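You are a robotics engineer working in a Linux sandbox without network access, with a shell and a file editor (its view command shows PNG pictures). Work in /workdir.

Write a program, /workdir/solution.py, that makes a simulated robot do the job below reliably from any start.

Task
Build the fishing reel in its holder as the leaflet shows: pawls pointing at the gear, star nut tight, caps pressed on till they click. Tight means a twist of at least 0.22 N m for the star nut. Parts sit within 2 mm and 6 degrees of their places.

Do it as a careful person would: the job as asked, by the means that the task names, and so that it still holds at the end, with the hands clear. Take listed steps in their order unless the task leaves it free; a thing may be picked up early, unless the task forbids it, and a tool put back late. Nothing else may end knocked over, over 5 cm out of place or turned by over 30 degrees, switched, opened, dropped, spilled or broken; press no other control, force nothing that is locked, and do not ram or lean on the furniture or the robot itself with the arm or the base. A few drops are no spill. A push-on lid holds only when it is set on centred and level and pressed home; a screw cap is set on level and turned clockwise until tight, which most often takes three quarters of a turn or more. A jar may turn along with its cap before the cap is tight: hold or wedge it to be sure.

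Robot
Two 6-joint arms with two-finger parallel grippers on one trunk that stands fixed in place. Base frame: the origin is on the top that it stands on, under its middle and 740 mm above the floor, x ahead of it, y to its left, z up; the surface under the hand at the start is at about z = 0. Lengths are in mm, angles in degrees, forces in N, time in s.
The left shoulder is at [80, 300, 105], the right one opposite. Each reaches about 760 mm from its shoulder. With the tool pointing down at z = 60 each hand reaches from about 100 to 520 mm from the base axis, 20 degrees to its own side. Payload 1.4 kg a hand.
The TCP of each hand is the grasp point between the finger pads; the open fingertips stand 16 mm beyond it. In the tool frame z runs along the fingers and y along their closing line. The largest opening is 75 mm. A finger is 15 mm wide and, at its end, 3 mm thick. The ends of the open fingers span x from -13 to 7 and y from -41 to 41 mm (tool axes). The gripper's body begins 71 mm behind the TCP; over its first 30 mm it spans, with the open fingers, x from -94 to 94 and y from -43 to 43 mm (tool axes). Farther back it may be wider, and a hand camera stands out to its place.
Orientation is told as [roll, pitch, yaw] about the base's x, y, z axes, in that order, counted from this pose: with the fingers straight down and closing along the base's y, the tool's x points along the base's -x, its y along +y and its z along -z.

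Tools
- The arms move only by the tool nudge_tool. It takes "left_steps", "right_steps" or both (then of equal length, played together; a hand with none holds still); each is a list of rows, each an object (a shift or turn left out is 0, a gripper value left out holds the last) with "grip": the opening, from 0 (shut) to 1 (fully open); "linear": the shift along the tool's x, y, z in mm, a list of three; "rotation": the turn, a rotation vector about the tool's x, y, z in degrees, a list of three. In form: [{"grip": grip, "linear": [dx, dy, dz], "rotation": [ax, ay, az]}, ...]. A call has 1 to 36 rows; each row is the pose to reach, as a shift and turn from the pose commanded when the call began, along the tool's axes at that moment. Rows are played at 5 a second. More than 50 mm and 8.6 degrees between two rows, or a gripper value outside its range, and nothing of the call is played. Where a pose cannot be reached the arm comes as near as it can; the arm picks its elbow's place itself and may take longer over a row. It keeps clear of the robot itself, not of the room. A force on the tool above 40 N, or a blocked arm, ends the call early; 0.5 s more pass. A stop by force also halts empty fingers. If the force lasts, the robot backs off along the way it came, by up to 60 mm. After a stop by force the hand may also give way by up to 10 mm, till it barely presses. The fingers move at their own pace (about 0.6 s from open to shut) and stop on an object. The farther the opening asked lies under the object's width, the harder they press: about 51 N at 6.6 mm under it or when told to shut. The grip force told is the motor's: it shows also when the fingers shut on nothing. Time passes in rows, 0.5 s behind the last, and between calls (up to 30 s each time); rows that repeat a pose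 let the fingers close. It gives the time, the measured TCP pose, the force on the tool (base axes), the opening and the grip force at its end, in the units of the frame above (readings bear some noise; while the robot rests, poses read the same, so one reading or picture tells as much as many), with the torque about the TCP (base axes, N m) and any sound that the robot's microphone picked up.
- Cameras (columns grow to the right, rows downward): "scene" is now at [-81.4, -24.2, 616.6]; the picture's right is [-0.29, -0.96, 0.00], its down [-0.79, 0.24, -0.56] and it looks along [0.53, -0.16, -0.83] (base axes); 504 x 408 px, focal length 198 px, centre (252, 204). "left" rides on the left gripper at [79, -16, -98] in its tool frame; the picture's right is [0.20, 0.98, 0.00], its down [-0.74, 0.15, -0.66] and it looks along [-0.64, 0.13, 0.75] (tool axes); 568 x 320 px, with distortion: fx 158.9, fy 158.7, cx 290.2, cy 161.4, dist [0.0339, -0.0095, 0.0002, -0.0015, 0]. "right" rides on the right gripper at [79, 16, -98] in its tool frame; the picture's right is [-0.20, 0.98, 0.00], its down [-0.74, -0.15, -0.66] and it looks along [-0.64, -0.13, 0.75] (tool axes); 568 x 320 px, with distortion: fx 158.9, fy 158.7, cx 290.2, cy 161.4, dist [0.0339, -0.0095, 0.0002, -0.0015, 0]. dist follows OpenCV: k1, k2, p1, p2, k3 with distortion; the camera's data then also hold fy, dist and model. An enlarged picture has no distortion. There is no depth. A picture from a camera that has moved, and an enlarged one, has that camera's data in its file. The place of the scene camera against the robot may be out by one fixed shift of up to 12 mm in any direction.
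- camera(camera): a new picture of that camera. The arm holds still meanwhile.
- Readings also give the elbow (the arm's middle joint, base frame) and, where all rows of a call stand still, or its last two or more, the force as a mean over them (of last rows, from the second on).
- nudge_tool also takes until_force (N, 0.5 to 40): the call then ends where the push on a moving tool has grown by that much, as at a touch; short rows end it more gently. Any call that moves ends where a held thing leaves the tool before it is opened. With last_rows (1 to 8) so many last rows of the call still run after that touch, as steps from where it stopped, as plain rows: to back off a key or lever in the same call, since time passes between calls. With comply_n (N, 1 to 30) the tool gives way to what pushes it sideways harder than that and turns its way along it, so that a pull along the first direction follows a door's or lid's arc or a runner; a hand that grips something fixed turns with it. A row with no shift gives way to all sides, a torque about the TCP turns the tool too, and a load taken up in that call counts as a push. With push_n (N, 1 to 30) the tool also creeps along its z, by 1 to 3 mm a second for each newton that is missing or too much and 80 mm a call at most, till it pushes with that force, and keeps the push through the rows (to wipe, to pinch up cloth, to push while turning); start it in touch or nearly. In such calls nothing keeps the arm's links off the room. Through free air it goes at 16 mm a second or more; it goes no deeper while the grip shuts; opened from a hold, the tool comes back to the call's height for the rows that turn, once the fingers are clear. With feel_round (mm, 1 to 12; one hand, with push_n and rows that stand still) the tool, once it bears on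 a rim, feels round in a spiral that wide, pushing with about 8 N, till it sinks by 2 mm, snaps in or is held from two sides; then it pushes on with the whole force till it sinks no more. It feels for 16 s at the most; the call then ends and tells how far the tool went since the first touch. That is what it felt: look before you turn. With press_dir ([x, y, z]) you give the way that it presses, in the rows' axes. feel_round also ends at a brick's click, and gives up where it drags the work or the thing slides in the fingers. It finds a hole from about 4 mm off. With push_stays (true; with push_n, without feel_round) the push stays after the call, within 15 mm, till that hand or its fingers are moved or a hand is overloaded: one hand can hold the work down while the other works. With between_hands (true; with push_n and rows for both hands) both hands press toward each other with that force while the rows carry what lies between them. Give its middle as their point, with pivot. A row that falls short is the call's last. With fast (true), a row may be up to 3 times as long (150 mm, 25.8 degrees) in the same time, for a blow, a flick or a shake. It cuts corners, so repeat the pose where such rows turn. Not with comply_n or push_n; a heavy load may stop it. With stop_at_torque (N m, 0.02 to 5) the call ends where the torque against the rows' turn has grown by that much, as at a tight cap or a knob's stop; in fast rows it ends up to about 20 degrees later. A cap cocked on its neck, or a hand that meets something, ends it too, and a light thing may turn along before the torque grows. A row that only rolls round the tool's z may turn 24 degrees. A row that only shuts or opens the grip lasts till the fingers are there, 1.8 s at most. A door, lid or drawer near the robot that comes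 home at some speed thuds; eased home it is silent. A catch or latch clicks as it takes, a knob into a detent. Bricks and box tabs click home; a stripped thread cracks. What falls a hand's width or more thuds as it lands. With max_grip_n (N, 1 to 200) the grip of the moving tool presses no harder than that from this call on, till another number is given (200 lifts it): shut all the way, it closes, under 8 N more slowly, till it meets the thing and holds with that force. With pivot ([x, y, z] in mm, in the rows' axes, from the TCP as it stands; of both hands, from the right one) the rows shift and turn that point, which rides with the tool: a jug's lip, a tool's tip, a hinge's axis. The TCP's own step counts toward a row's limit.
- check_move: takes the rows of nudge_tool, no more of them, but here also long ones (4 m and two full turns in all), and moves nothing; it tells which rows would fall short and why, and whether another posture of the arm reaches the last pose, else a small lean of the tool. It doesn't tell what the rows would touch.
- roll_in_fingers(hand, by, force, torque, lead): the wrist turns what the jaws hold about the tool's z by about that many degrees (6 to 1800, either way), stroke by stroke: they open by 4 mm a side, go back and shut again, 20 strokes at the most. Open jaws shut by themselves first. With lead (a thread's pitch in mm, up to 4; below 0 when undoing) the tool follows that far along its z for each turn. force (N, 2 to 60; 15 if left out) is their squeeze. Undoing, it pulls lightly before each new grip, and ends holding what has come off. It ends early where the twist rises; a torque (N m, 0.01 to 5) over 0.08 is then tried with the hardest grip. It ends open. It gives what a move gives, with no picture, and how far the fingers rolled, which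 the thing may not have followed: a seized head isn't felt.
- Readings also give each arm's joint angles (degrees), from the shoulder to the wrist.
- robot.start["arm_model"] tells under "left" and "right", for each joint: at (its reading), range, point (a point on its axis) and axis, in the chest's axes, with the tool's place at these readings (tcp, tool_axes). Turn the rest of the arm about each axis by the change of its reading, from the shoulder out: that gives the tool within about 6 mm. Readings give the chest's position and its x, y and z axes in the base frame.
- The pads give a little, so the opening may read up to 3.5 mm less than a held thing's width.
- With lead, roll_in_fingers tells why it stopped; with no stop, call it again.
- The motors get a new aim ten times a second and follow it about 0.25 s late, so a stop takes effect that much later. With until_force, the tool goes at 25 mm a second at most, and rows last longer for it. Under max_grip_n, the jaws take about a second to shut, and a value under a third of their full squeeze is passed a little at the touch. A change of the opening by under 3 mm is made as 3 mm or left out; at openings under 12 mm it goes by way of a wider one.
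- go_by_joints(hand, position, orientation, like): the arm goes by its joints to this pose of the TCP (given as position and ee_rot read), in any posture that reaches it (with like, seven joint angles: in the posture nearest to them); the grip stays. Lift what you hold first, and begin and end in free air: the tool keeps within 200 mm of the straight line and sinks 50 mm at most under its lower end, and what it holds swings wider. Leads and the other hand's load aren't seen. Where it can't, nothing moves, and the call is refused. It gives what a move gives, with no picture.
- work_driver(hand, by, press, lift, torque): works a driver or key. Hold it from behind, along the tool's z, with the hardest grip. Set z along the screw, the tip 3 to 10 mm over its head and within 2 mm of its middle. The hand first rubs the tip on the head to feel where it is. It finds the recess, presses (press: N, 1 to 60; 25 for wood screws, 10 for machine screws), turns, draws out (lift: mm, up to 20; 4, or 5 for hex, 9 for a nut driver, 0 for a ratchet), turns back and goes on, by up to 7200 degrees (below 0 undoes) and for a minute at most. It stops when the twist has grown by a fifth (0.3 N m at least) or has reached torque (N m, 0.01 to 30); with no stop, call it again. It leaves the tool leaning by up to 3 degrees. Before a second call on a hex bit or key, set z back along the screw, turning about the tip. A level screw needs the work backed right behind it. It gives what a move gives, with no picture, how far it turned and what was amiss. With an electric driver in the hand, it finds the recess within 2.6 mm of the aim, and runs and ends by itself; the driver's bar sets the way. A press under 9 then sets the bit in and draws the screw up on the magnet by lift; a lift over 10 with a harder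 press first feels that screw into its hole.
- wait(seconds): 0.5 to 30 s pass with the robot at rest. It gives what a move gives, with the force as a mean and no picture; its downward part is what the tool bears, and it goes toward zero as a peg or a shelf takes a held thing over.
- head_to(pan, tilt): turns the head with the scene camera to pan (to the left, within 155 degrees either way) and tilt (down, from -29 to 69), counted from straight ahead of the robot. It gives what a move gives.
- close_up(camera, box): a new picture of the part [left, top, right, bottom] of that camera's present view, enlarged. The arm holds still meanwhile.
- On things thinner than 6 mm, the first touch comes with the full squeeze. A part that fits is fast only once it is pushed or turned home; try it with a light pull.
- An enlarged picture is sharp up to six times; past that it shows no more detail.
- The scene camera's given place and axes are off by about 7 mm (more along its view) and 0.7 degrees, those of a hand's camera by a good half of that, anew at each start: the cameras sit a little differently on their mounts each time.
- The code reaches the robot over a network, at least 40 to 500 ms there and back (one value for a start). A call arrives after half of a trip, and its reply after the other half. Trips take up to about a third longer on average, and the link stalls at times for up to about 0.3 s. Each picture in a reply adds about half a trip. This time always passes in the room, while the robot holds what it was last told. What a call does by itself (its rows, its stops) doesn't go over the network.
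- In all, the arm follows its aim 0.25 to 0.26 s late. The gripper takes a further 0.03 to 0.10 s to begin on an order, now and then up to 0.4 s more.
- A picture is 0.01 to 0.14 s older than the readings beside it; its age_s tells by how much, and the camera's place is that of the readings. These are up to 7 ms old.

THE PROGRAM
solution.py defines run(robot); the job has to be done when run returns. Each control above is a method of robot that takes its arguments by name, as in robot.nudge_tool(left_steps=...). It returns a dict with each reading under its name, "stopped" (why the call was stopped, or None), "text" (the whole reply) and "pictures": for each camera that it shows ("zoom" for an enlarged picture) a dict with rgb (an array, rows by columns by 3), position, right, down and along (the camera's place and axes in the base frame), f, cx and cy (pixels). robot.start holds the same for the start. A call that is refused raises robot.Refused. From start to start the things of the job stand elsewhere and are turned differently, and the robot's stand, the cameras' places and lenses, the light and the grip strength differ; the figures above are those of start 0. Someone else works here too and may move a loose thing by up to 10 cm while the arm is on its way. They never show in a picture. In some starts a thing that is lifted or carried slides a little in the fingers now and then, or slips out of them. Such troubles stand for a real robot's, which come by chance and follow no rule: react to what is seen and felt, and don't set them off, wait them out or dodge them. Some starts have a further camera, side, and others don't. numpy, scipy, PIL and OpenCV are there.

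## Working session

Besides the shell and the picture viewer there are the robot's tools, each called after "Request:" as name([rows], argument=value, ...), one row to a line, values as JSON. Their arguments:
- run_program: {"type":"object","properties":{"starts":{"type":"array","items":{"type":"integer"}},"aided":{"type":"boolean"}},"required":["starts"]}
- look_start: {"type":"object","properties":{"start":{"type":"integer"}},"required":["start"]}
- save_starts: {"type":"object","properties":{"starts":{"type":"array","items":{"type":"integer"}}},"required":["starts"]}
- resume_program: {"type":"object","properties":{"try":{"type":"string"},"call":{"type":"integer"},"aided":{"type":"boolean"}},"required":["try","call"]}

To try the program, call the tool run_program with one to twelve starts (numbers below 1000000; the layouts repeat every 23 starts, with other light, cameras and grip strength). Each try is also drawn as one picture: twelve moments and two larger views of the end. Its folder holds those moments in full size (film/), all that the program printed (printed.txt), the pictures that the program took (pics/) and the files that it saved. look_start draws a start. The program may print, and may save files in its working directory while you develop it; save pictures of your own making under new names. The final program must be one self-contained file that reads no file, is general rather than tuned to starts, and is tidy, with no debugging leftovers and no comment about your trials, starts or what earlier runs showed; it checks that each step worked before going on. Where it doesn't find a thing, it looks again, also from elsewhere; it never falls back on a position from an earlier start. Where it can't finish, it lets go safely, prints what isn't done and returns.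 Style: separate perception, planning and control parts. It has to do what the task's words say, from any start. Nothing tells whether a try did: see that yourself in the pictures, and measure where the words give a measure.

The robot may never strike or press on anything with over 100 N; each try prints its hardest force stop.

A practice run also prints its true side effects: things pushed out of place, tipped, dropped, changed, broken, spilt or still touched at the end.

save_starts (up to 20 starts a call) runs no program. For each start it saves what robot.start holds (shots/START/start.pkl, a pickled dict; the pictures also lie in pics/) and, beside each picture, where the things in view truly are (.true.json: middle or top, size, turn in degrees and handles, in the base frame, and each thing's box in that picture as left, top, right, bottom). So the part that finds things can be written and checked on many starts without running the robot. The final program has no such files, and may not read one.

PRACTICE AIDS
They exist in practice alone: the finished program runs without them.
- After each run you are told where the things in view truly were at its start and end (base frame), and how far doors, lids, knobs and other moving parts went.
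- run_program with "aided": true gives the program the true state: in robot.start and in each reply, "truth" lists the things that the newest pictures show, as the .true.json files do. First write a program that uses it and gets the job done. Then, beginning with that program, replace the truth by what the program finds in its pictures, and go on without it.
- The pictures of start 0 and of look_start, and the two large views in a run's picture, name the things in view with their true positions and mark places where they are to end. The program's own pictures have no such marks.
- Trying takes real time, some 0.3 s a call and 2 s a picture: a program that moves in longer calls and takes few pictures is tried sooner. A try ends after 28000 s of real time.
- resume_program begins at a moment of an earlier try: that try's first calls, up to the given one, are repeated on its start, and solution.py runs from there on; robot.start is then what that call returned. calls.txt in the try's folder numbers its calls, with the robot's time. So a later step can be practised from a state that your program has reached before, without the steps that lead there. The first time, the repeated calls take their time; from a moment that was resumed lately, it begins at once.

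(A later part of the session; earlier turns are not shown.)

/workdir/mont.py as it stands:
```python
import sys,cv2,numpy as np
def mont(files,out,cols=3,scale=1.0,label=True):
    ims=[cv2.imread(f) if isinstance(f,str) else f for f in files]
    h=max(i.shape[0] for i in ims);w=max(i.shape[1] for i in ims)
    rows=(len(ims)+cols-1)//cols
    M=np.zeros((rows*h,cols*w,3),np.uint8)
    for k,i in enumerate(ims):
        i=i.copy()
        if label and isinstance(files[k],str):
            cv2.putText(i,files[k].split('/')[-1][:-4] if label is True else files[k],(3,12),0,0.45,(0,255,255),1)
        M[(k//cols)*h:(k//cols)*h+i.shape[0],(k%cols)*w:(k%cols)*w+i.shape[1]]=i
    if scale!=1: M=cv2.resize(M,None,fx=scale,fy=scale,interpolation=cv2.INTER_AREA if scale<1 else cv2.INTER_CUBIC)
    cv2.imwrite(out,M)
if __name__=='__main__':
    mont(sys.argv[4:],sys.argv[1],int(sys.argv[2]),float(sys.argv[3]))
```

View /workdir/v/a.png

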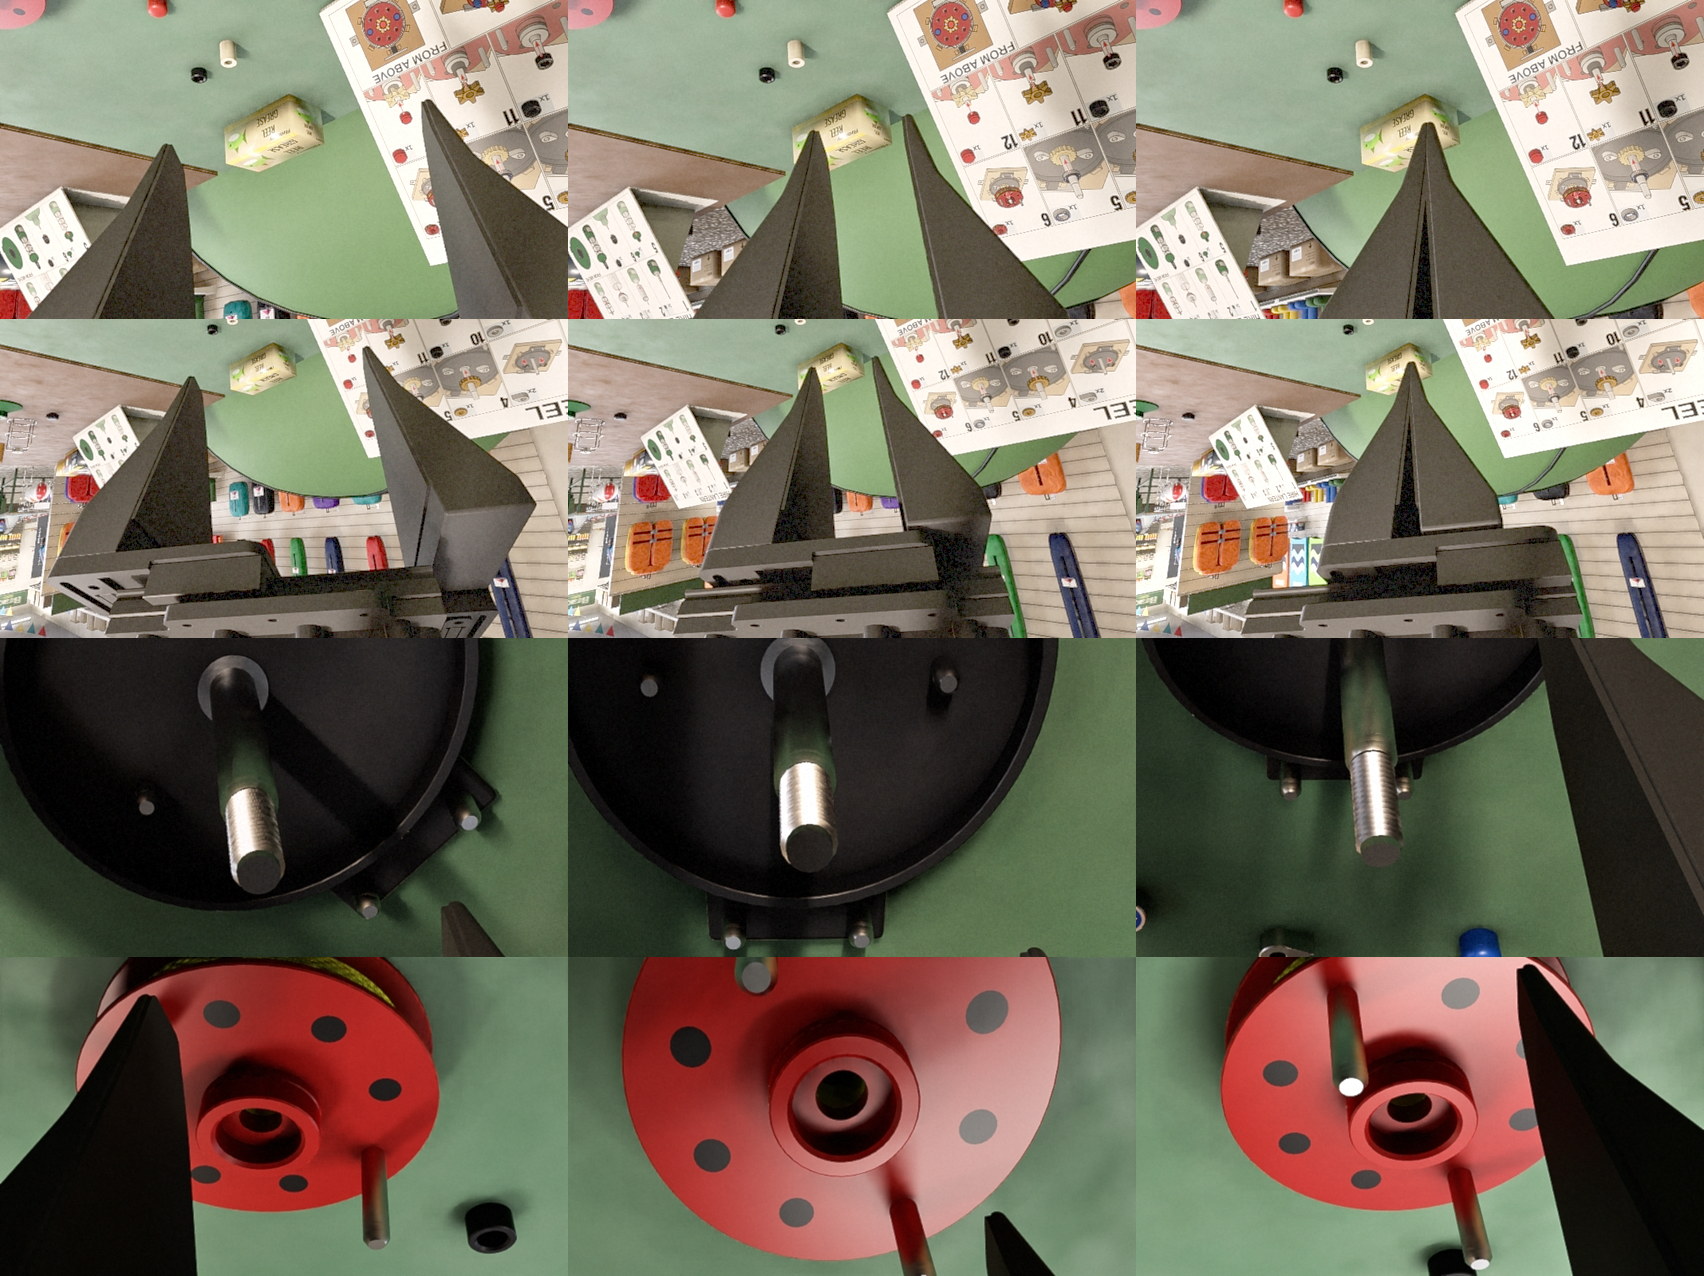

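```bash
cd /workdir && ls && wc -l src/*.py dev/*.py exp/*.py *.py && cat src/00_head.py src/10_geometry.py src/20_solids.py
```

```text
dev
exp
lab.py
mont.py
pics
rect.py
runs
sfm.py
shots
solution.py
src
start0
survey.py
t1.py
v
   13 src/00_head.py
  122 src/10_geometry.py
  175 src/20_solids.py
   37 src/25_parts.py
  190 src/30_vision.py
   37 dev/base0.py
   68 dev/kin0.py
   30 exp/e1.py
   23 exp/e2.py
   21 exp/e3.py
   16 exp/e4.py
   27 exp/e5.py
   19 lab.py
   15 mont.py
   19 rect.py
   90 sfm.py
  132 solution.py
    9 survey.py
   18 t1.py
 1061 total
"""Builds the fishing reel in its holder, in the order that the leaflet shows.

Parts of this file: geometry, the shapes of the things, perception, planning, control, and the job.
Lengths are in mm and angles in degrees.
"""
import itertools
import math

import cv2
import numpy as np
from scipy import ndimage
from scipy.optimize import linear_sum_assignment


# ======================================================================================================
# Geometry
# ======================================================================================================

UP = np.array([0.0, 0.0, 1.0])
TOOL_DOWN = np.diag([-1.0, 1.0, -1.0])


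def norm(v):
    return float(np.linalg.norm(v))


def unit(v):
    v = np.asarray(v, float)
    return v / np.maximum(np.linalg.norm(v, axis=-1, keepdims=True), 1e-12)


def wrap(angle, period=360.0):
    return (angle + period / 2) % period - period / 2


def bearing_of(v):
    return math.degrees(math.atan2(v[1], v[0]))


def heading(angle):
    return np.array([math.cos(math.radians(angle)), math.sin(math.radians(angle)), 0.0])


def flat(v):
    return np.array([v[0], v[1], 0.0])


def rotation(vector):
    return cv2.Rodrigues(np.radians(np.asarray(vector, float)))[0]


def rotation_vector(matrix):
    axis = np.array([matrix[2, 1] - matrix[1, 2], matrix[0, 2] - matrix[2, 0], matrix[1, 0] - matrix[0, 1]]) / 2
    sine, cosine = norm(axis), (np.trace(matrix) - 1) / 2
    if sine < 1e-4 and cosine < 0:
        return np.degrees(cv2.Rodrigues(matrix)[0].ravel())
    return unit(axis) * math.degrees(math.atan2(sine, cosine))


def rot_x(a):
    c, s = math.cos(math.radians(a)), math.sin(math.radians(a))
    return np.array([[1, 0, 0], [0, c, -s], [0, s, c]])


def rot_y(a):
    c, s = math.cos(math.radians(a)), math.sin(math.radians(a))
    return np.array([[c, 0, s], [0, 1, 0], [-s, 0, c]])


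def rot_z(a):
    c, s = math.cos(math.radians(a)), math.sin(math.radians(a))
    return np.array([[c, -s, 0], [s, c, 0], [0, 0, 1]])


def angle_between(a, b):
    return math.degrees(math.atan2(norm(np.cross(a, b)), float(np.dot(a, b))))


def turn_onto(a, b):
    """The shortest turn that takes the direction a to the direction b."""
    return rotation(unit(np.cross(a, b)) * angle_between(a, b))


class Pose:
    """A place and an orientation; also the map from its own frame to the frame that it is told in."""

    def __init__(self, p=(0, 0, 0), R=None):
        self.p = np.array(p, float)
        self.R = np.eye(3) if R is None else np.array(R, float)

    @staticmethod
    def upright(x, y, z=0.0, yaw=0.0):
        return Pose((x, y, z), rot_z(yaw))

    def __matmul__(self, other):
        return Pose(self.p + self.R @ other.p, self.R @ other.R)

    def __call__(self, points):
        return np.asarray(points, float) @ self.R.T + self.p

    def inverse(self):
        return Pose(-self.R.T @ self.p, self.R.T)

    def shifted(self, by):
        return Pose(self.p + by, self.R)

    def raised(self, by):
        return Pose(self.p + by * UP, self.R)

    def turned(self, R, about=None):
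        about = self.p if about is None else about
        return Pose(about + R @ (self.p - about), R @ self.R)

    def toward(self, other, share):
        turn = rotation_vector(other.R @ self.R.T)
        return Pose(self.p + share * (other.p - self.p), rotation(share * turn) @ self.R)

    def turn_to(self, other):
        return norm(rotation_vector(other.R @ self.R.T))

    @property
    def axis(self):
        return self.R[:, 2]

    @property
    def tilt(self):
        return angle_between(self.axis, UP)

    @property
    def yaw(self):
        return bearing_of(turn_onto(self.axis, UP) @ self.R[:, 0])

    def levelled(self):
        return Pose(self.p, rot_z(self.yaw))


# ======================================================================================================
# Solids: what the things look like
# ======================================================================================================

FAR = 1e9


def span_in_slab(start, step, low, high):
    """Along rays, the stretch over which one coordinate lies between two values."""
    step = np.where(np.abs(step) < 1e-9, 1e-9, step)
    a, b = (low - start) / step, (high - start) / step
    return np.minimum(a, b), np.maximum(a, b)


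def span_in_circle(start, step, radius):
    """Along rays, the stretch that lies within an upright cylinder about the origin."""
    a = np.maximum((step ** 2).sum(1), 1e-12)
    b = (start * step).sum(1)
    root = b * b - a * ((start ** 2).sum(1) - radius ** 2)
    half = np.sqrt(np.maximum(root, 0))
    return np.where(root > 0, (-b - half) / a, FAR), np.where(root > 0, (-b + half) / a, FAR)


class Lathe:
    """A turned solid: a stack of sections (z0, z1, r0, r1, bore0, bore1), and printed rings (r, z)."""

    def __init__(self, sections, at=(0, 0), rings=(), weight=1.0, smooth=()):
        self.sections = [tuple(s) + (0, 0) * (len(s) == 4) for s in sections]
        self.at = np.array([at[0], at[1], 0.0])
        self.weight = weight
        corners = [(r, z) for z0, z1, r0, r1, b0, b1 in self.sections
                   for r, z in ((r0, z0), (r1, z1), (b0, z0), (b1, z1)) if r > 0 and z not in smooth]
        self.rings = list(dict.fromkeys(corners + list(rings)))

    def edges(self, eye, spacing, counts):
        points, tangents = [], []
        for radius, z in self.rings:
            n = counts.of(2 * math.pi * radius / spacing, 10)
            a = (np.arange(n) + 0.5) * 2 * math.pi / n
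            points.append(np.stack([radius * np.cos(a), radius * np.sin(a), np.full(n, z)], 1))
            tangents.append(np.stack([-np.sin(a), np.cos(a), np.zeros(n)], 1))
        eye = eye - self.at
        far, toward = max(math.hypot(eye[0], eye[1]), 1e-6), math.atan2(eye[1], eye[0])
        for z0, z1, r0, r1, _, _ in self.sections:
            cosine = (r0 + (r1 - r0) / (z1 - z0) * (eye[2] - z0)) / far
            n = counts.of((z1 - z0) / spacing, 0)
            if counts.of(abs(cosine) < 1, 0) and n:
                share = (np.arange(n) + 0.5)[:, None] / n
                for sign in (-1, 1):
                    a = toward + sign * math.acos(np.clip(cosine, -1, 1))
                    low = np.array([r0 * math.cos(a), r0 * math.sin(a), z0])
                    high = np.array([r1 * math.cos(a), r1 * math.sin(a), z1])
                    points.append(low + share * (high - low))
                    tangents.append(np.tile(unit(high - low), (n, 1)))
        return np.concatenate(points) + self.at, np.concatenate(tangents)

    def hides(self, points, rays):
        points = points - self.at
        hidden = np.zeros(len(points), bool)
        for z0, z1, r0, r1, b0, b1 in self.sections:
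            a, b = span_in_slab(points[:, 2], rays[:, 2], z0, z1)
            c, d = span_in_circle(points[:, :2], rays[:, :2], min(r0, r1) - 0.03)
            enter, leave = np.maximum(np.maximum(a, c), 0), np.minimum(b, d)
            inside = np.maximum(leave - enter, 0)
            if max(b0, b1) > 0:
                e, f = span_in_circle(points[:, :2], rays[:, :2], max(b0, b1) + 0.03)
                inside -= np.maximum(np.minimum(leave, f) - np.maximum(enter, e), 0)
            hidden |= inside > 0.1
        return hidden

    def pieces(self):
        """Convex pieces, each as its corner points."""
        a = np.arange(24) * math.pi / 12
        return [np.concatenate([np.stack([r * np.cos(a), r * np.sin(a), np.full(24, z)], 1)
                                for r, z in ((r0, z0), (r1, z1))]) + self.at
                for z0, z1, r0, r1, _, _ in self.sections]


class Block:
    """A convex solid between two polygons with the same number of corners."""

    def __init__(self, bottom, top, weight=1.0, show="top sides bottom"):
        self.bottom, self.top = np.array(bottom, float), np.array(top, float)
        self.weight = weight
        ahead = np.roll(np.arange(len(self.top)), -1)
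        lines = {"top": zip(self.top, self.top[ahead]), "sides": zip(self.bottom, self.top),
                 "bottom": zip(self.bottom, self.bottom[ahead])}
        self.lines = [line for name in show.split() for line in lines[name]]
        normals = np.cross(self.bottom[ahead] - self.bottom + self.top[ahead] - self.top, self.top - self.bottom)
        anchors = np.concatenate([self.bottom, [self.bottom[0], self.top[0]]])
        caps = [np.cross(face, face[ahead]).sum(0) for face in (self.bottom, self.top)]
        normals = unit(np.concatenate([normals, caps]))
        middle = (self.bottom.mean(0) + self.top.mean(0)) / 2
        self.normals = normals * np.sign(((anchors - middle) * normals).sum(1))[:, None]
        self.limits = (anchors * self.normals).sum(1) - 0.03

    @staticmethod
    def prism(polygon, z0, z1, **options):
        return Block([(x, y, z0) for x, y in polygon], [(x, y, z1) for x, y in polygon], **options)

    @staticmethod
    def box(x0, x1, y0, y1, z0, z1, **options):
        return Block.prism([(x0, y0), (x1, y0), (x1, y1), (x0, y1)], z0, z1, **options)

    def edges(self, eye, spacing, counts):
        return line_samples(self.lines, spacing, counts)

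    def hides(self, points, rays):
        slope = rays @ self.normals.T
        slope = np.where(np.abs(slope) < 1e-9, 1e-9, slope)
        reach = (self.limits - points @ self.normals.T) / slope
        enter = np.maximum(np.where(slope < 0, reach, -FAR).max(1), 0)
        return np.where(slope > 0, reach, FAR).min(1) - enter > 0.1

    def pieces(self):
        return [np.concatenate([self.bottom, self.top])]


class Lines:
    """Edges that belong to no solid of their own."""

    def __init__(self, path, closed=False, weight=1.0):
        path = np.array(path, float)
        self.lines = list(zip(path, np.roll(path, -1, 0)))[:None if closed else -1]
        self.weight = weight

    def edges(self, eye, spacing, counts):
        return line_samples(self.lines, spacing, counts)

    def hides(self, points, rays):
        return np.zeros(len(points), bool)

    def pieces(self):
        return []


def line_samples(lines, spacing, counts):
    points, tangents = [np.zeros((0, 3))], [np.zeros((0, 3))]
    for a, b in lines:
        n = counts.of(norm(b - a) / spacing, 1)
        points.append(a + (np.arange(n) + 0.5)[:, None] / n * (b - a))
        tangents.append(np.tile(unit(b - a), (n, 1)))
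    return np.concatenate(points), np.concatenate(tangents)


class Counts:
    def of(self, wanted, least):
        return max(int(round(wanted)), least)


class Shape:
    """Solids in one frame. The origin is under the thing, on its main axis, and z points up."""

    def __init__(self, solids):
        self.solids = list(solids)
        self.pieces = [piece for solid in self.solids for piece in solid.pieces()]
        corners = np.concatenate(self.pieces) if self.pieces else self.edges(UP, 5)[0]
        self.corners = corners
        self.radius = float(np.hypot(corners[:, 0], corners[:, 1]).max())
        self.height = float(corners[:, 2].max())

    def edges(self, eye, spacing, counts=Counts()):
        """Points on the edges, the edges' directions there, and how much each point counts."""
        found = [(solid.edges(eye, spacing, counts), solid.weight) for solid in self.solids if solid.weight]
        return (np.concatenate([e[0] for e, _ in found]), np.concatenate([e[1] for e, _ in found]),
                np.concatenate([np.full(len(e[0]), w) for e, w in found]))

    def hides(self, points, eye):
        rays = unit(eye - points)
        hidden = np.zeros(len(points), bool)
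        for solid in self.solids:
            hidden |= solid.hides(points, rays)
        return hidden
```

```bash
cd /workdir && cat src/25_parts.py src/30_vision.py lab.py t1.py
```

```text
DIM = dict(
    hx=78, hy0=-80, hy1=94, hz=18, ba=35, br0=60.6, br1=69, bw=8, bz1=26, bz2=32, brc=65, sx0=8.6, sx1=17, sy0=67, sy1=77, sxc=13, sz1=26,sz2=32,
    pr=60, pri=56, pz=12, pf=4, cr=9, cz=5, sr=6, sz=75, tr=5, tz=97, tr2=4, ppx=35, ppr=3, ppz=16, ppr2=2.3, gpx=18, gpy=-68, gpr=3.5, gpz=18, gpr2=2.5,
    lx=25, ly=-75, lz=5, fx=33, fy0=83, fy1=87, fz=14, stx=8, stz=10,
    Sr=54, Sz0=3, Sz1=17, Sz2=20, Shr=17, Shz=33, Sb=12.6, Sbz=25, Sbr=6.6, Spx=42, Spr=3.6, Spz=57, Spr2=2.8, Sdr=40, Sdd=4.5,
    gx=25, gy=7, gz0=34, gz=41, gr=7, grz=16, gr2=4, glx=18,
)

def rounded(sections): return sections

def shapes(d):
    class D: pass
    D.__dict__
    d = type('D', (), d)
    S = {}
    blocks = []
    for a in (d.ba, 180 - d.ba, 180 + d.ba, -d.ba):
        R = rot_z(a)
        def ring(r0, z): return [R @ [r, w, z] for r, w in ((r0, -d.bw), (d.br1, -d.bw), (d.br1, d.bw), (r0, d.bw))]
        blocks += [Block(ring(d.br0, d.hz), ring(d.br0, d.bz1), show='sides bottom'), Block(ring(d.br0, d.bz1), ring(d.brc, d.bz2), show='top sides')]
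    for s in (-1, 1):
        def ring(x0, z): return [(s * x, y, z) for x, y in ((x0, d.sy0), (d.sx1, d.sy0), (d.sx1, d.sy1), (x0, d.sy1))]
        blocks += [Block(ring(d.sx0, d.hz), ring(d.sx0, d.sz1), show='sides bottom'), Block(ring(d.sx0, d.sz1), ring(d.sxc, d.sz2), show='top sides')]
    S['holder'] = Shape([Block.box(-d.hx, d.hx, d.hy0, d.hy1, 0, d.hz)] + blocks)
    S['plate'] = Shape([
        Lathe([(0, d.pf, d.pr, d.pr), (d.pf, d.pz, d.pr, d.pr, d.pri, d.pri)], smooth=(d.pf,), rings=[(d.pri, d.pf)]),
        Lathe([(d.pf, d.cz, d.cr, d.cr), (d.cz, d.sz, d.sr, d.sr), (d.sz, d.sz + 1, d.sr, d.tr), (d.sz + 1, d.tz, d.tr, d.tr), (d.tz, 98, d.tr, d.tr2)], weight=2)]
        + [Lathe([(d.pf, d.ppz - 1, d.ppr, d.ppr), (d.ppz - 1, d.ppz, d.ppr, d.ppr2)], at=(s * d.ppx, 0), weight=2) for s in (-1, 1)]
        + [Lathe([(d.lz, d.gpz - 1, d.gpr, d.gpr), (d.gpz - 1, d.gpz, d.gpr, d.gpr2)], at=(s * d.gpx, d.gpy), weight=2) for s in (-1, 1)]
        + [Block.box(-d.lx, d.lx, d.ly, -53, 0, d.lz), Block.box(-d.stx, d.stx, 58, d.fy0, 0, d.stz), Block.box(-d.fx, d.fx, d.fy0, d.fy1, 0, d.fz)])
    S['spool'] = Shape([
        Lathe([(0, d.Sz0, d.Sr, d.Sr), (d.Sz0, d.Sz1, 44, 44), (d.Sz1, d.Sz2, d.Sr, d.Sr, d.Sbr, d.Sbr), (d.Sz2, d.Sbz, d.Shr, d.Shr, d.Sbr, d.Sbr), (d.Sbz, d.Shz, d.Shr, d.Shr, d.Sb, d.Sb)])]
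        + [Lathe([(d.Sz2, d.Spz - 1, d.Spr, d.Spr), (d.Spz - 1, d.Spz, d.Spr, d.Spr2)], at=(s * d.Spx, 0), weight=2) for s in (-1, 1)]
        + [Lathe([], at=d.Sdr * heading(a)[:2], rings=[(d.Sdd, d.Sz2)]) for a in (45, 90, 135, -45, -90, -135)])
    S['guard'] = Shape([Block.box(-d.gx, d.gx, -d.gy, d.gy, d.gz0, d.gz)] + [Lathe([(0, d.grz, d.gr, d.gr), (d.grz, d.gz0, d.gr2, d.gr2)], at=(s * d.glx, 0)) for s in (-1, 1)])
    return S

# ======================================================================================================
# Perception: pictures, and fitting shapes to the edges in them
# ======================================================================================================

EDGE_BINS = 8


class View:
    """An enlarged picture with its camera. The camera's pose may be told in any frame."""

    def __init__(self, picture, pose=None):
        self.rgb = picture["rgb"]
        self.f, self.centre = float(picture["f"]), np.array([picture["cx"], picture["cy"]], float) - 0.5
        self.pose = camera_pose(picture) if pose is None else pose
        self.size = np.array(self.rgb.shape[1::-1])
        self.blockers = []
        self._tones = self._edge_maps = None

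    def project(self, points):
        local = (np.asarray(points, float) - self.pose.p) @ self.pose.R
        return self.f * local[..., :2] / np.maximum(local[..., 2:], 1.0) + self.centre

    def rays(self, pixels):
        plane = (np.asarray(pixels, float) - self.centre) / self.f
        return unit(np.concatenate([plane, np.ones(plane.shape[:-1] + (1,))], -1)) @ self.pose.R.T

    def on_plane(self, pixels, z):
        rays = self.rays(pixels)
        return self.pose.p + rays * (z - self.pose.p[2]) / np.minimum(rays[..., 2:], -1e-3)

    def scale(self, point):
        """Pixels to the millimetre at a point."""
        return self.f / max(float((point - self.pose.p) @ self.pose.R[:, 2]), 1.0)

    def contains(self, pixels, margin=0):
        return np.all((pixels >= margin) & (pixels <= self.size - 1 - margin), -1)

    @property
    def tones(self):
        """The picture with its dark tones spread, so that edges count alike in light and shade."""
        if self._tones is None:
            self._tones = cv2.GaussianBlur(np.sqrt(self.rgb.astype(np.float32) + 12) * 16, (0, 0), 0.7)
        return self._tones

    @property
    def grain(self):
        step = self.tones[::3, 2::3] - self.tones[::3, :-2:3]
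        return float(np.median(np.linalg.norm(step, axis=2))) / 2

    @property
    def edge_maps(self):
        """For each edge direction, how clearly an edge of that direction runs through each pixel."""
        if self._edge_maps is None:
            smooth = cv2.GaussianBlur(self.tones, (0, 0), 0.8)
            gx, gy = (cv2.Sobel(smooth, cv2.CV_32F, dx, 1 - dx, scale=0.125) for dx in (1, 0))
            xx, xy, yy = (gx * gx).sum(2), (gx * gy).sum(2), (gy * gy).sum(2)
            strength = (xx + yy) / (xx + yy + (2.5 + self.grain) ** 2)
            across = 0.5 * np.arctan2(2 * xy, xx - yy)
            self._edge_maps = [(strength * np.cos(across - k * math.pi / EDGE_BINS) ** 8).astype(np.float32)
                               for k in range(EDGE_BINS)]
        return self._edge_maps

    def outline(self, shape, pose, spacing=5.0, others=()):
        """The edges of a shape that this view shows: points, pixels, normals in the picture, weights."""
        scale = self.scale(pose.p + pose.axis * shape.height / 2)
        eye = pose.inverse()(self.pose.p)
        points, tangents, weights = shape.edges(eye, spacing / scale)
        placed = pose(points)
        keep = np.flatnonzero(self.contains(self.project(placed), 3))
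        keep = keep[~shape.hides(points[keep], eye)]
        for other, other_pose in list(others) + self.blockers:
            back = other_pose.inverse()
            keep = keep[~other.hides(back(placed[keep]), back(self.pose.p))]
        placed = placed[keep]
        pixels = self.project(placed)
        along = (self.project(placed + 0.05 * tangents[keep] @ pose.R.T) - pixels) / (0.05 * scale)
        seen_length = np.minimum(np.linalg.norm(along, axis=1), 1.0)
        return placed, pixels, unit(along)[:, ::-1] * [1, -1], weights[keep] * seen_length

    def edge_peaks(self, pixels, normals, reach, count=4):
        """Along each normal, where the clearest edges lie and how clear they are (0 to 1)."""
        steps = np.arange(-reach - 2, reach + 2.01, 0.5)
        line = pixels[:, None] + steps[:, None] * normals[:, None]
        sideways = normals[:, None, ::-1] * [1, -1]
        profiles = [cv2.remap(self.tones, (line + k * sideways).astype(np.float32), None, cv2.INTER_LINEAR,
                              borderMode=cv2.BORDER_REPLICATE) for k in (-2, -1, 0, 1, 2)]
        profile = np.mean(profiles, 0)
        slope = np.linalg.norm(profile[:, 4:] - profile[:, :-4], axis=2) / 2
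        crosswise = np.linalg.norm(profiles[4] - profiles[0], axis=2)[:, 3:-3] / 4
        before, here, after = slope[:, :-2], slope[:, 1:-1], slope[:, 2:]
        floor = 1.5 + 0.8 * self.grain
        clear = here ** 2 / (here ** 2 + floor ** 2 + (2 * crosswise) ** 2) * here / (here + 0.5 * floor)
        clear = np.where((here > before) & (here >= after), clear, 0)
        place = steps[3:-3] + 0.25 * (before - after) / np.minimum(before - 2 * here + after, -1e-6)
        best = np.argsort(-clear, 1)[:, :count]
        clear = np.take_along_axis(clear, best, 1)
        return np.where(clear > 0, np.take_along_axis(place, best, 1), 0), clear


def camera_pose(picture):
    u, _, v = np.linalg.svd(np.array([picture["right"], picture["down"], picture["along"]], float).T)
    return Pose(picture["position"], u @ v)


def match_edges(offsets, clear, moved, width):
    """For each outline point the edge that suits it best: how far off it is, and how well it suits."""
    miss = offsets - moved[:, None]
    suits = clear * np.exp(-0.5 * (miss / width) ** 2)
    best = suits.argmax(1)[:, None]
    return np.take_along_axis(miss, best, 1)[:, 0], np.take_along_axis(suits, best, 1)[:, 0]


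class Doubt:
    """How far a pose may be off what is expected: shifts and turns along the given axes, about a point."""

    def __init__(self, shift, turn, axes=None, about=(0, 0, 0)):
        spread = np.concatenate([np.broadcast_to(shift, 3), np.broadcast_to(turn, 3)]).astype(float)
        frame = np.kron(np.eye(2), np.eye(3) if axes is None else axes)
        self.information = frame @ np.diag(1 / spread ** 2) @ frame.T
        self.about = np.array(about, float)


class Fit:
    def __init__(self, pose, score, count, information=None):
        self.pose, self.score, self.count, self.information = pose, score, count, information


def refine(views, shape, pose, expected, doubt, others=(), widths=(3.0, 1.6, 1.0), spacing=5.0):
    """Moves a pose till the shape's outline lies on the edges in the views."""
    score, total, information = 0.0, 0.0, doubt.information
    for width in widths:
        pivot = pose(doubt.about)
        rows, offsets, clear, weights = [], [], [], []
        for view in views:
            points, pixels, normals, weight = view.outline(shape, pose, spacing, others)
            if len(points) < 4:
                continue
            shift = np.stack([((view.project(points + 0.01 * e) - pixels) * normals).sum(1) / 0.01
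                              for e in np.eye(3)], 1)
            rows.append(np.hstack([shift, np.radians(np.cross(points - pivot, shift))]))
            found = view.edge_peaks(pixels, normals, math.ceil(2.5 * width + 1))
            offsets.append(found[0])
            clear.append(found[1])
            weights.append(weight)
        if not rows:
            return Fit(pose, 0.0, 0.0, doubt.information)
        rows, offsets, clear, weights = map(np.concatenate, (rows, offsets, clear, weights))
        off = np.concatenate([pivot - expected(doubt.about), rotation_vector(pose.R @ expected.R.T)])
        trust = min(1.0, 25.0 / weights.sum()) / (0.5 * width) ** 2
        step = np.zeros(6)
        for _ in range(8):
            miss, suits = match_edges(offsets, clear, rows @ step, width)
            weighted = rows.T * (weights * suits * trust)
            information = weighted @ rows + doubt.information
            step += np.linalg.solve(information, weighted @ miss - doubt.information @ (off + step))
        total = float(weights.sum())
        score = float(weights @ match_edges(offsets, clear, rows @ step, width)[1]) / total
        pose = pose.turned(rotation(step[3:]), pivot).shifted(step[:3])
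    return Fit(pose, score, total, information)


def slide_search(view, shape, poses, reach, others=(), keep=3, slack=2.0, in_plane=True):
    """Slides each pose's outline over the picture, by up to reach mm, and returns the best places."""
    scale = view.scale(poses[0].p)
    stride = max(1, int(slack))
    span = int(reach * scale / stride) + 1
    pad = span * stride
    maps = [cv2.copyMakeBorder(cv2.GaussianBlur(m, (0, 0), slack * 0.6), pad, pad, pad, pad,
                               cv2.BORDER_CONSTANT, value=0.05) for m in view.edge_maps]
    spacing = max(4.0, shape.radius * scale / 10)
    found = []
    for pose in poses:
        _, pixels, normals, weights = view.outline(shape, pose, spacing, others)
        if len(pixels) < 6:
            continue
        bins = np.round(np.arctan2(normals[:, 1], normals[:, 0]) / math.pi * EDGE_BINS).astype(int) % EDGE_BINS
        votes = np.zeros((2 * span + 1, 2 * span + 1), np.float32)
        for (u, v), k, weight in zip(np.round(pixels).astype(int), bins, weights):
            votes += np.float32(weight) * maps[k][v:v + 2 * pad + 1:stride, u:u + 2 * pad + 1:stride]
        votes /= weights.sum()
        tops = np.argwhere(votes == cv2.dilate(votes, np.ones((5, 5), np.uint8)))
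        middle = pose.p + pose.axis * shape.height / 2
        for row, column in sorted(tops, key=lambda t: -votes[t[0], t[1]])[:keep]:
            ray = view.rays(view.project(middle) + (np.array([column, row]) - span) * stride)
            depth = (middle[2] - view.pose.p[2]) / min(ray[2], -1e-3) if in_plane else norm(middle - view.pose.p)
            found.append((float(votes[row, column]), pose.shifted(view.pose.p + depth * ray - middle)))
    found.sort(key=lambda item: -item[0])
    return [pose for _, pose in found[:keep]]

import glob,pickle,sys,time,json,os
for _f in sorted(glob.glob('/workdir/src/*.py')):
    if _f.split('/')[-1][:2]<os.environ.get('UPTO','99'): exec(compile(open(_f).read(),_f,'exec'))
from mont import mont
np.set_printoptions(precision=2,suppress=True,linewidth=160)
def draw(view,shape,pose,others=(),gain=1.0,up=1,im=None,col=(0,255,255),spacing=5):
    if im is None:
        im=(255*(view.rgb[:,:,::-1]/255.)**(1/gain)).astype('u1').copy()
        if up!=1: im=cv2.resize(im,None,fx=up,fy=up,interpolation=cv2.INTER_CUBIC)
    for u,v in view.outline(shape,pose,spacing,others)[1]:
        cv2.circle(im,(int(((u+.5)*up-.5)*16),int(((v+.5)*up-.5)*16)),8,col,-1,cv2.LINE_AA,4)
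    return im
def tagged(run):
    L=pickle.load(open(run+'/log.pkl','rb'));out=[]
    for e in L:
        if e[0]=='go': rd=e[-1];side=e[1]
        if e[0]=='tag': out.append(dict(name=e[1],P=e[2],rd=rd,side=side,pics=[],run=run))
        if e[0]=='pic' and e[2] is not None and out: out[-1]['pics'].append(e[-1]['pictures']['zoom'])
    return out
from lab import *
S=shapes(DIM)
init={'runs/009_start0':dict(holder=(397,-209,-45),plate=(188,-72,140),guard=(391,-70,149)),'runs/009_start20':dict(holder=(385,-180,0),plate=(224,-54,-40),spool=(278,-343,136))}
out=[];ims={}
for run in init:
    for t in tagged(run):
        n=t['name']
        if n=='fingers': continue
        x,y,a=init[run][n];V=[View(p) for p in t['pics']]
        t0=time.time()
        yaws=range(-6,7,3) if not (n=='holder' and a==0) else range(0,360,4)
        c=slide_search(V[0],S[n],[Pose.upright(x,y,z,a+k) for k in yaws for z in ((-6,0,6) if len(yaws)<9 else (0,))],40 if len(yaws)>9 else 25,slack=3)
        f=max((refine(V,S[n],p,p,Doubt(10,4),widths=(6,4,3,2,1.5)) for p in c),key=lambda f:f.score)
        if n=='holder' and a==0: init[run][n]=(f.pose.p[0],f.pose.p[1],f.pose.yaw)
        print(run[-2:],n,f.pose.p,rotation_vector(turn_onto(UP,f.pose.axis)),round(f.pose.yaw,1),round(f.score,2),round(time.time()-t0,1))
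        t['pose']=f.pose;t['score']=f.score;out.append(t);ims.setdefault(n,[]).append(draw(V[0],S[n],f.pose,gain=1.5))
pickle.dump(out,open('v/fits.pkl','wb'))
mont(ims['holder'][0:6:2]+ims['plate'][0:6:2]+ims['spool'][0:6:2]+ims['guard'][0:6:2],'v/a.png',3)
```

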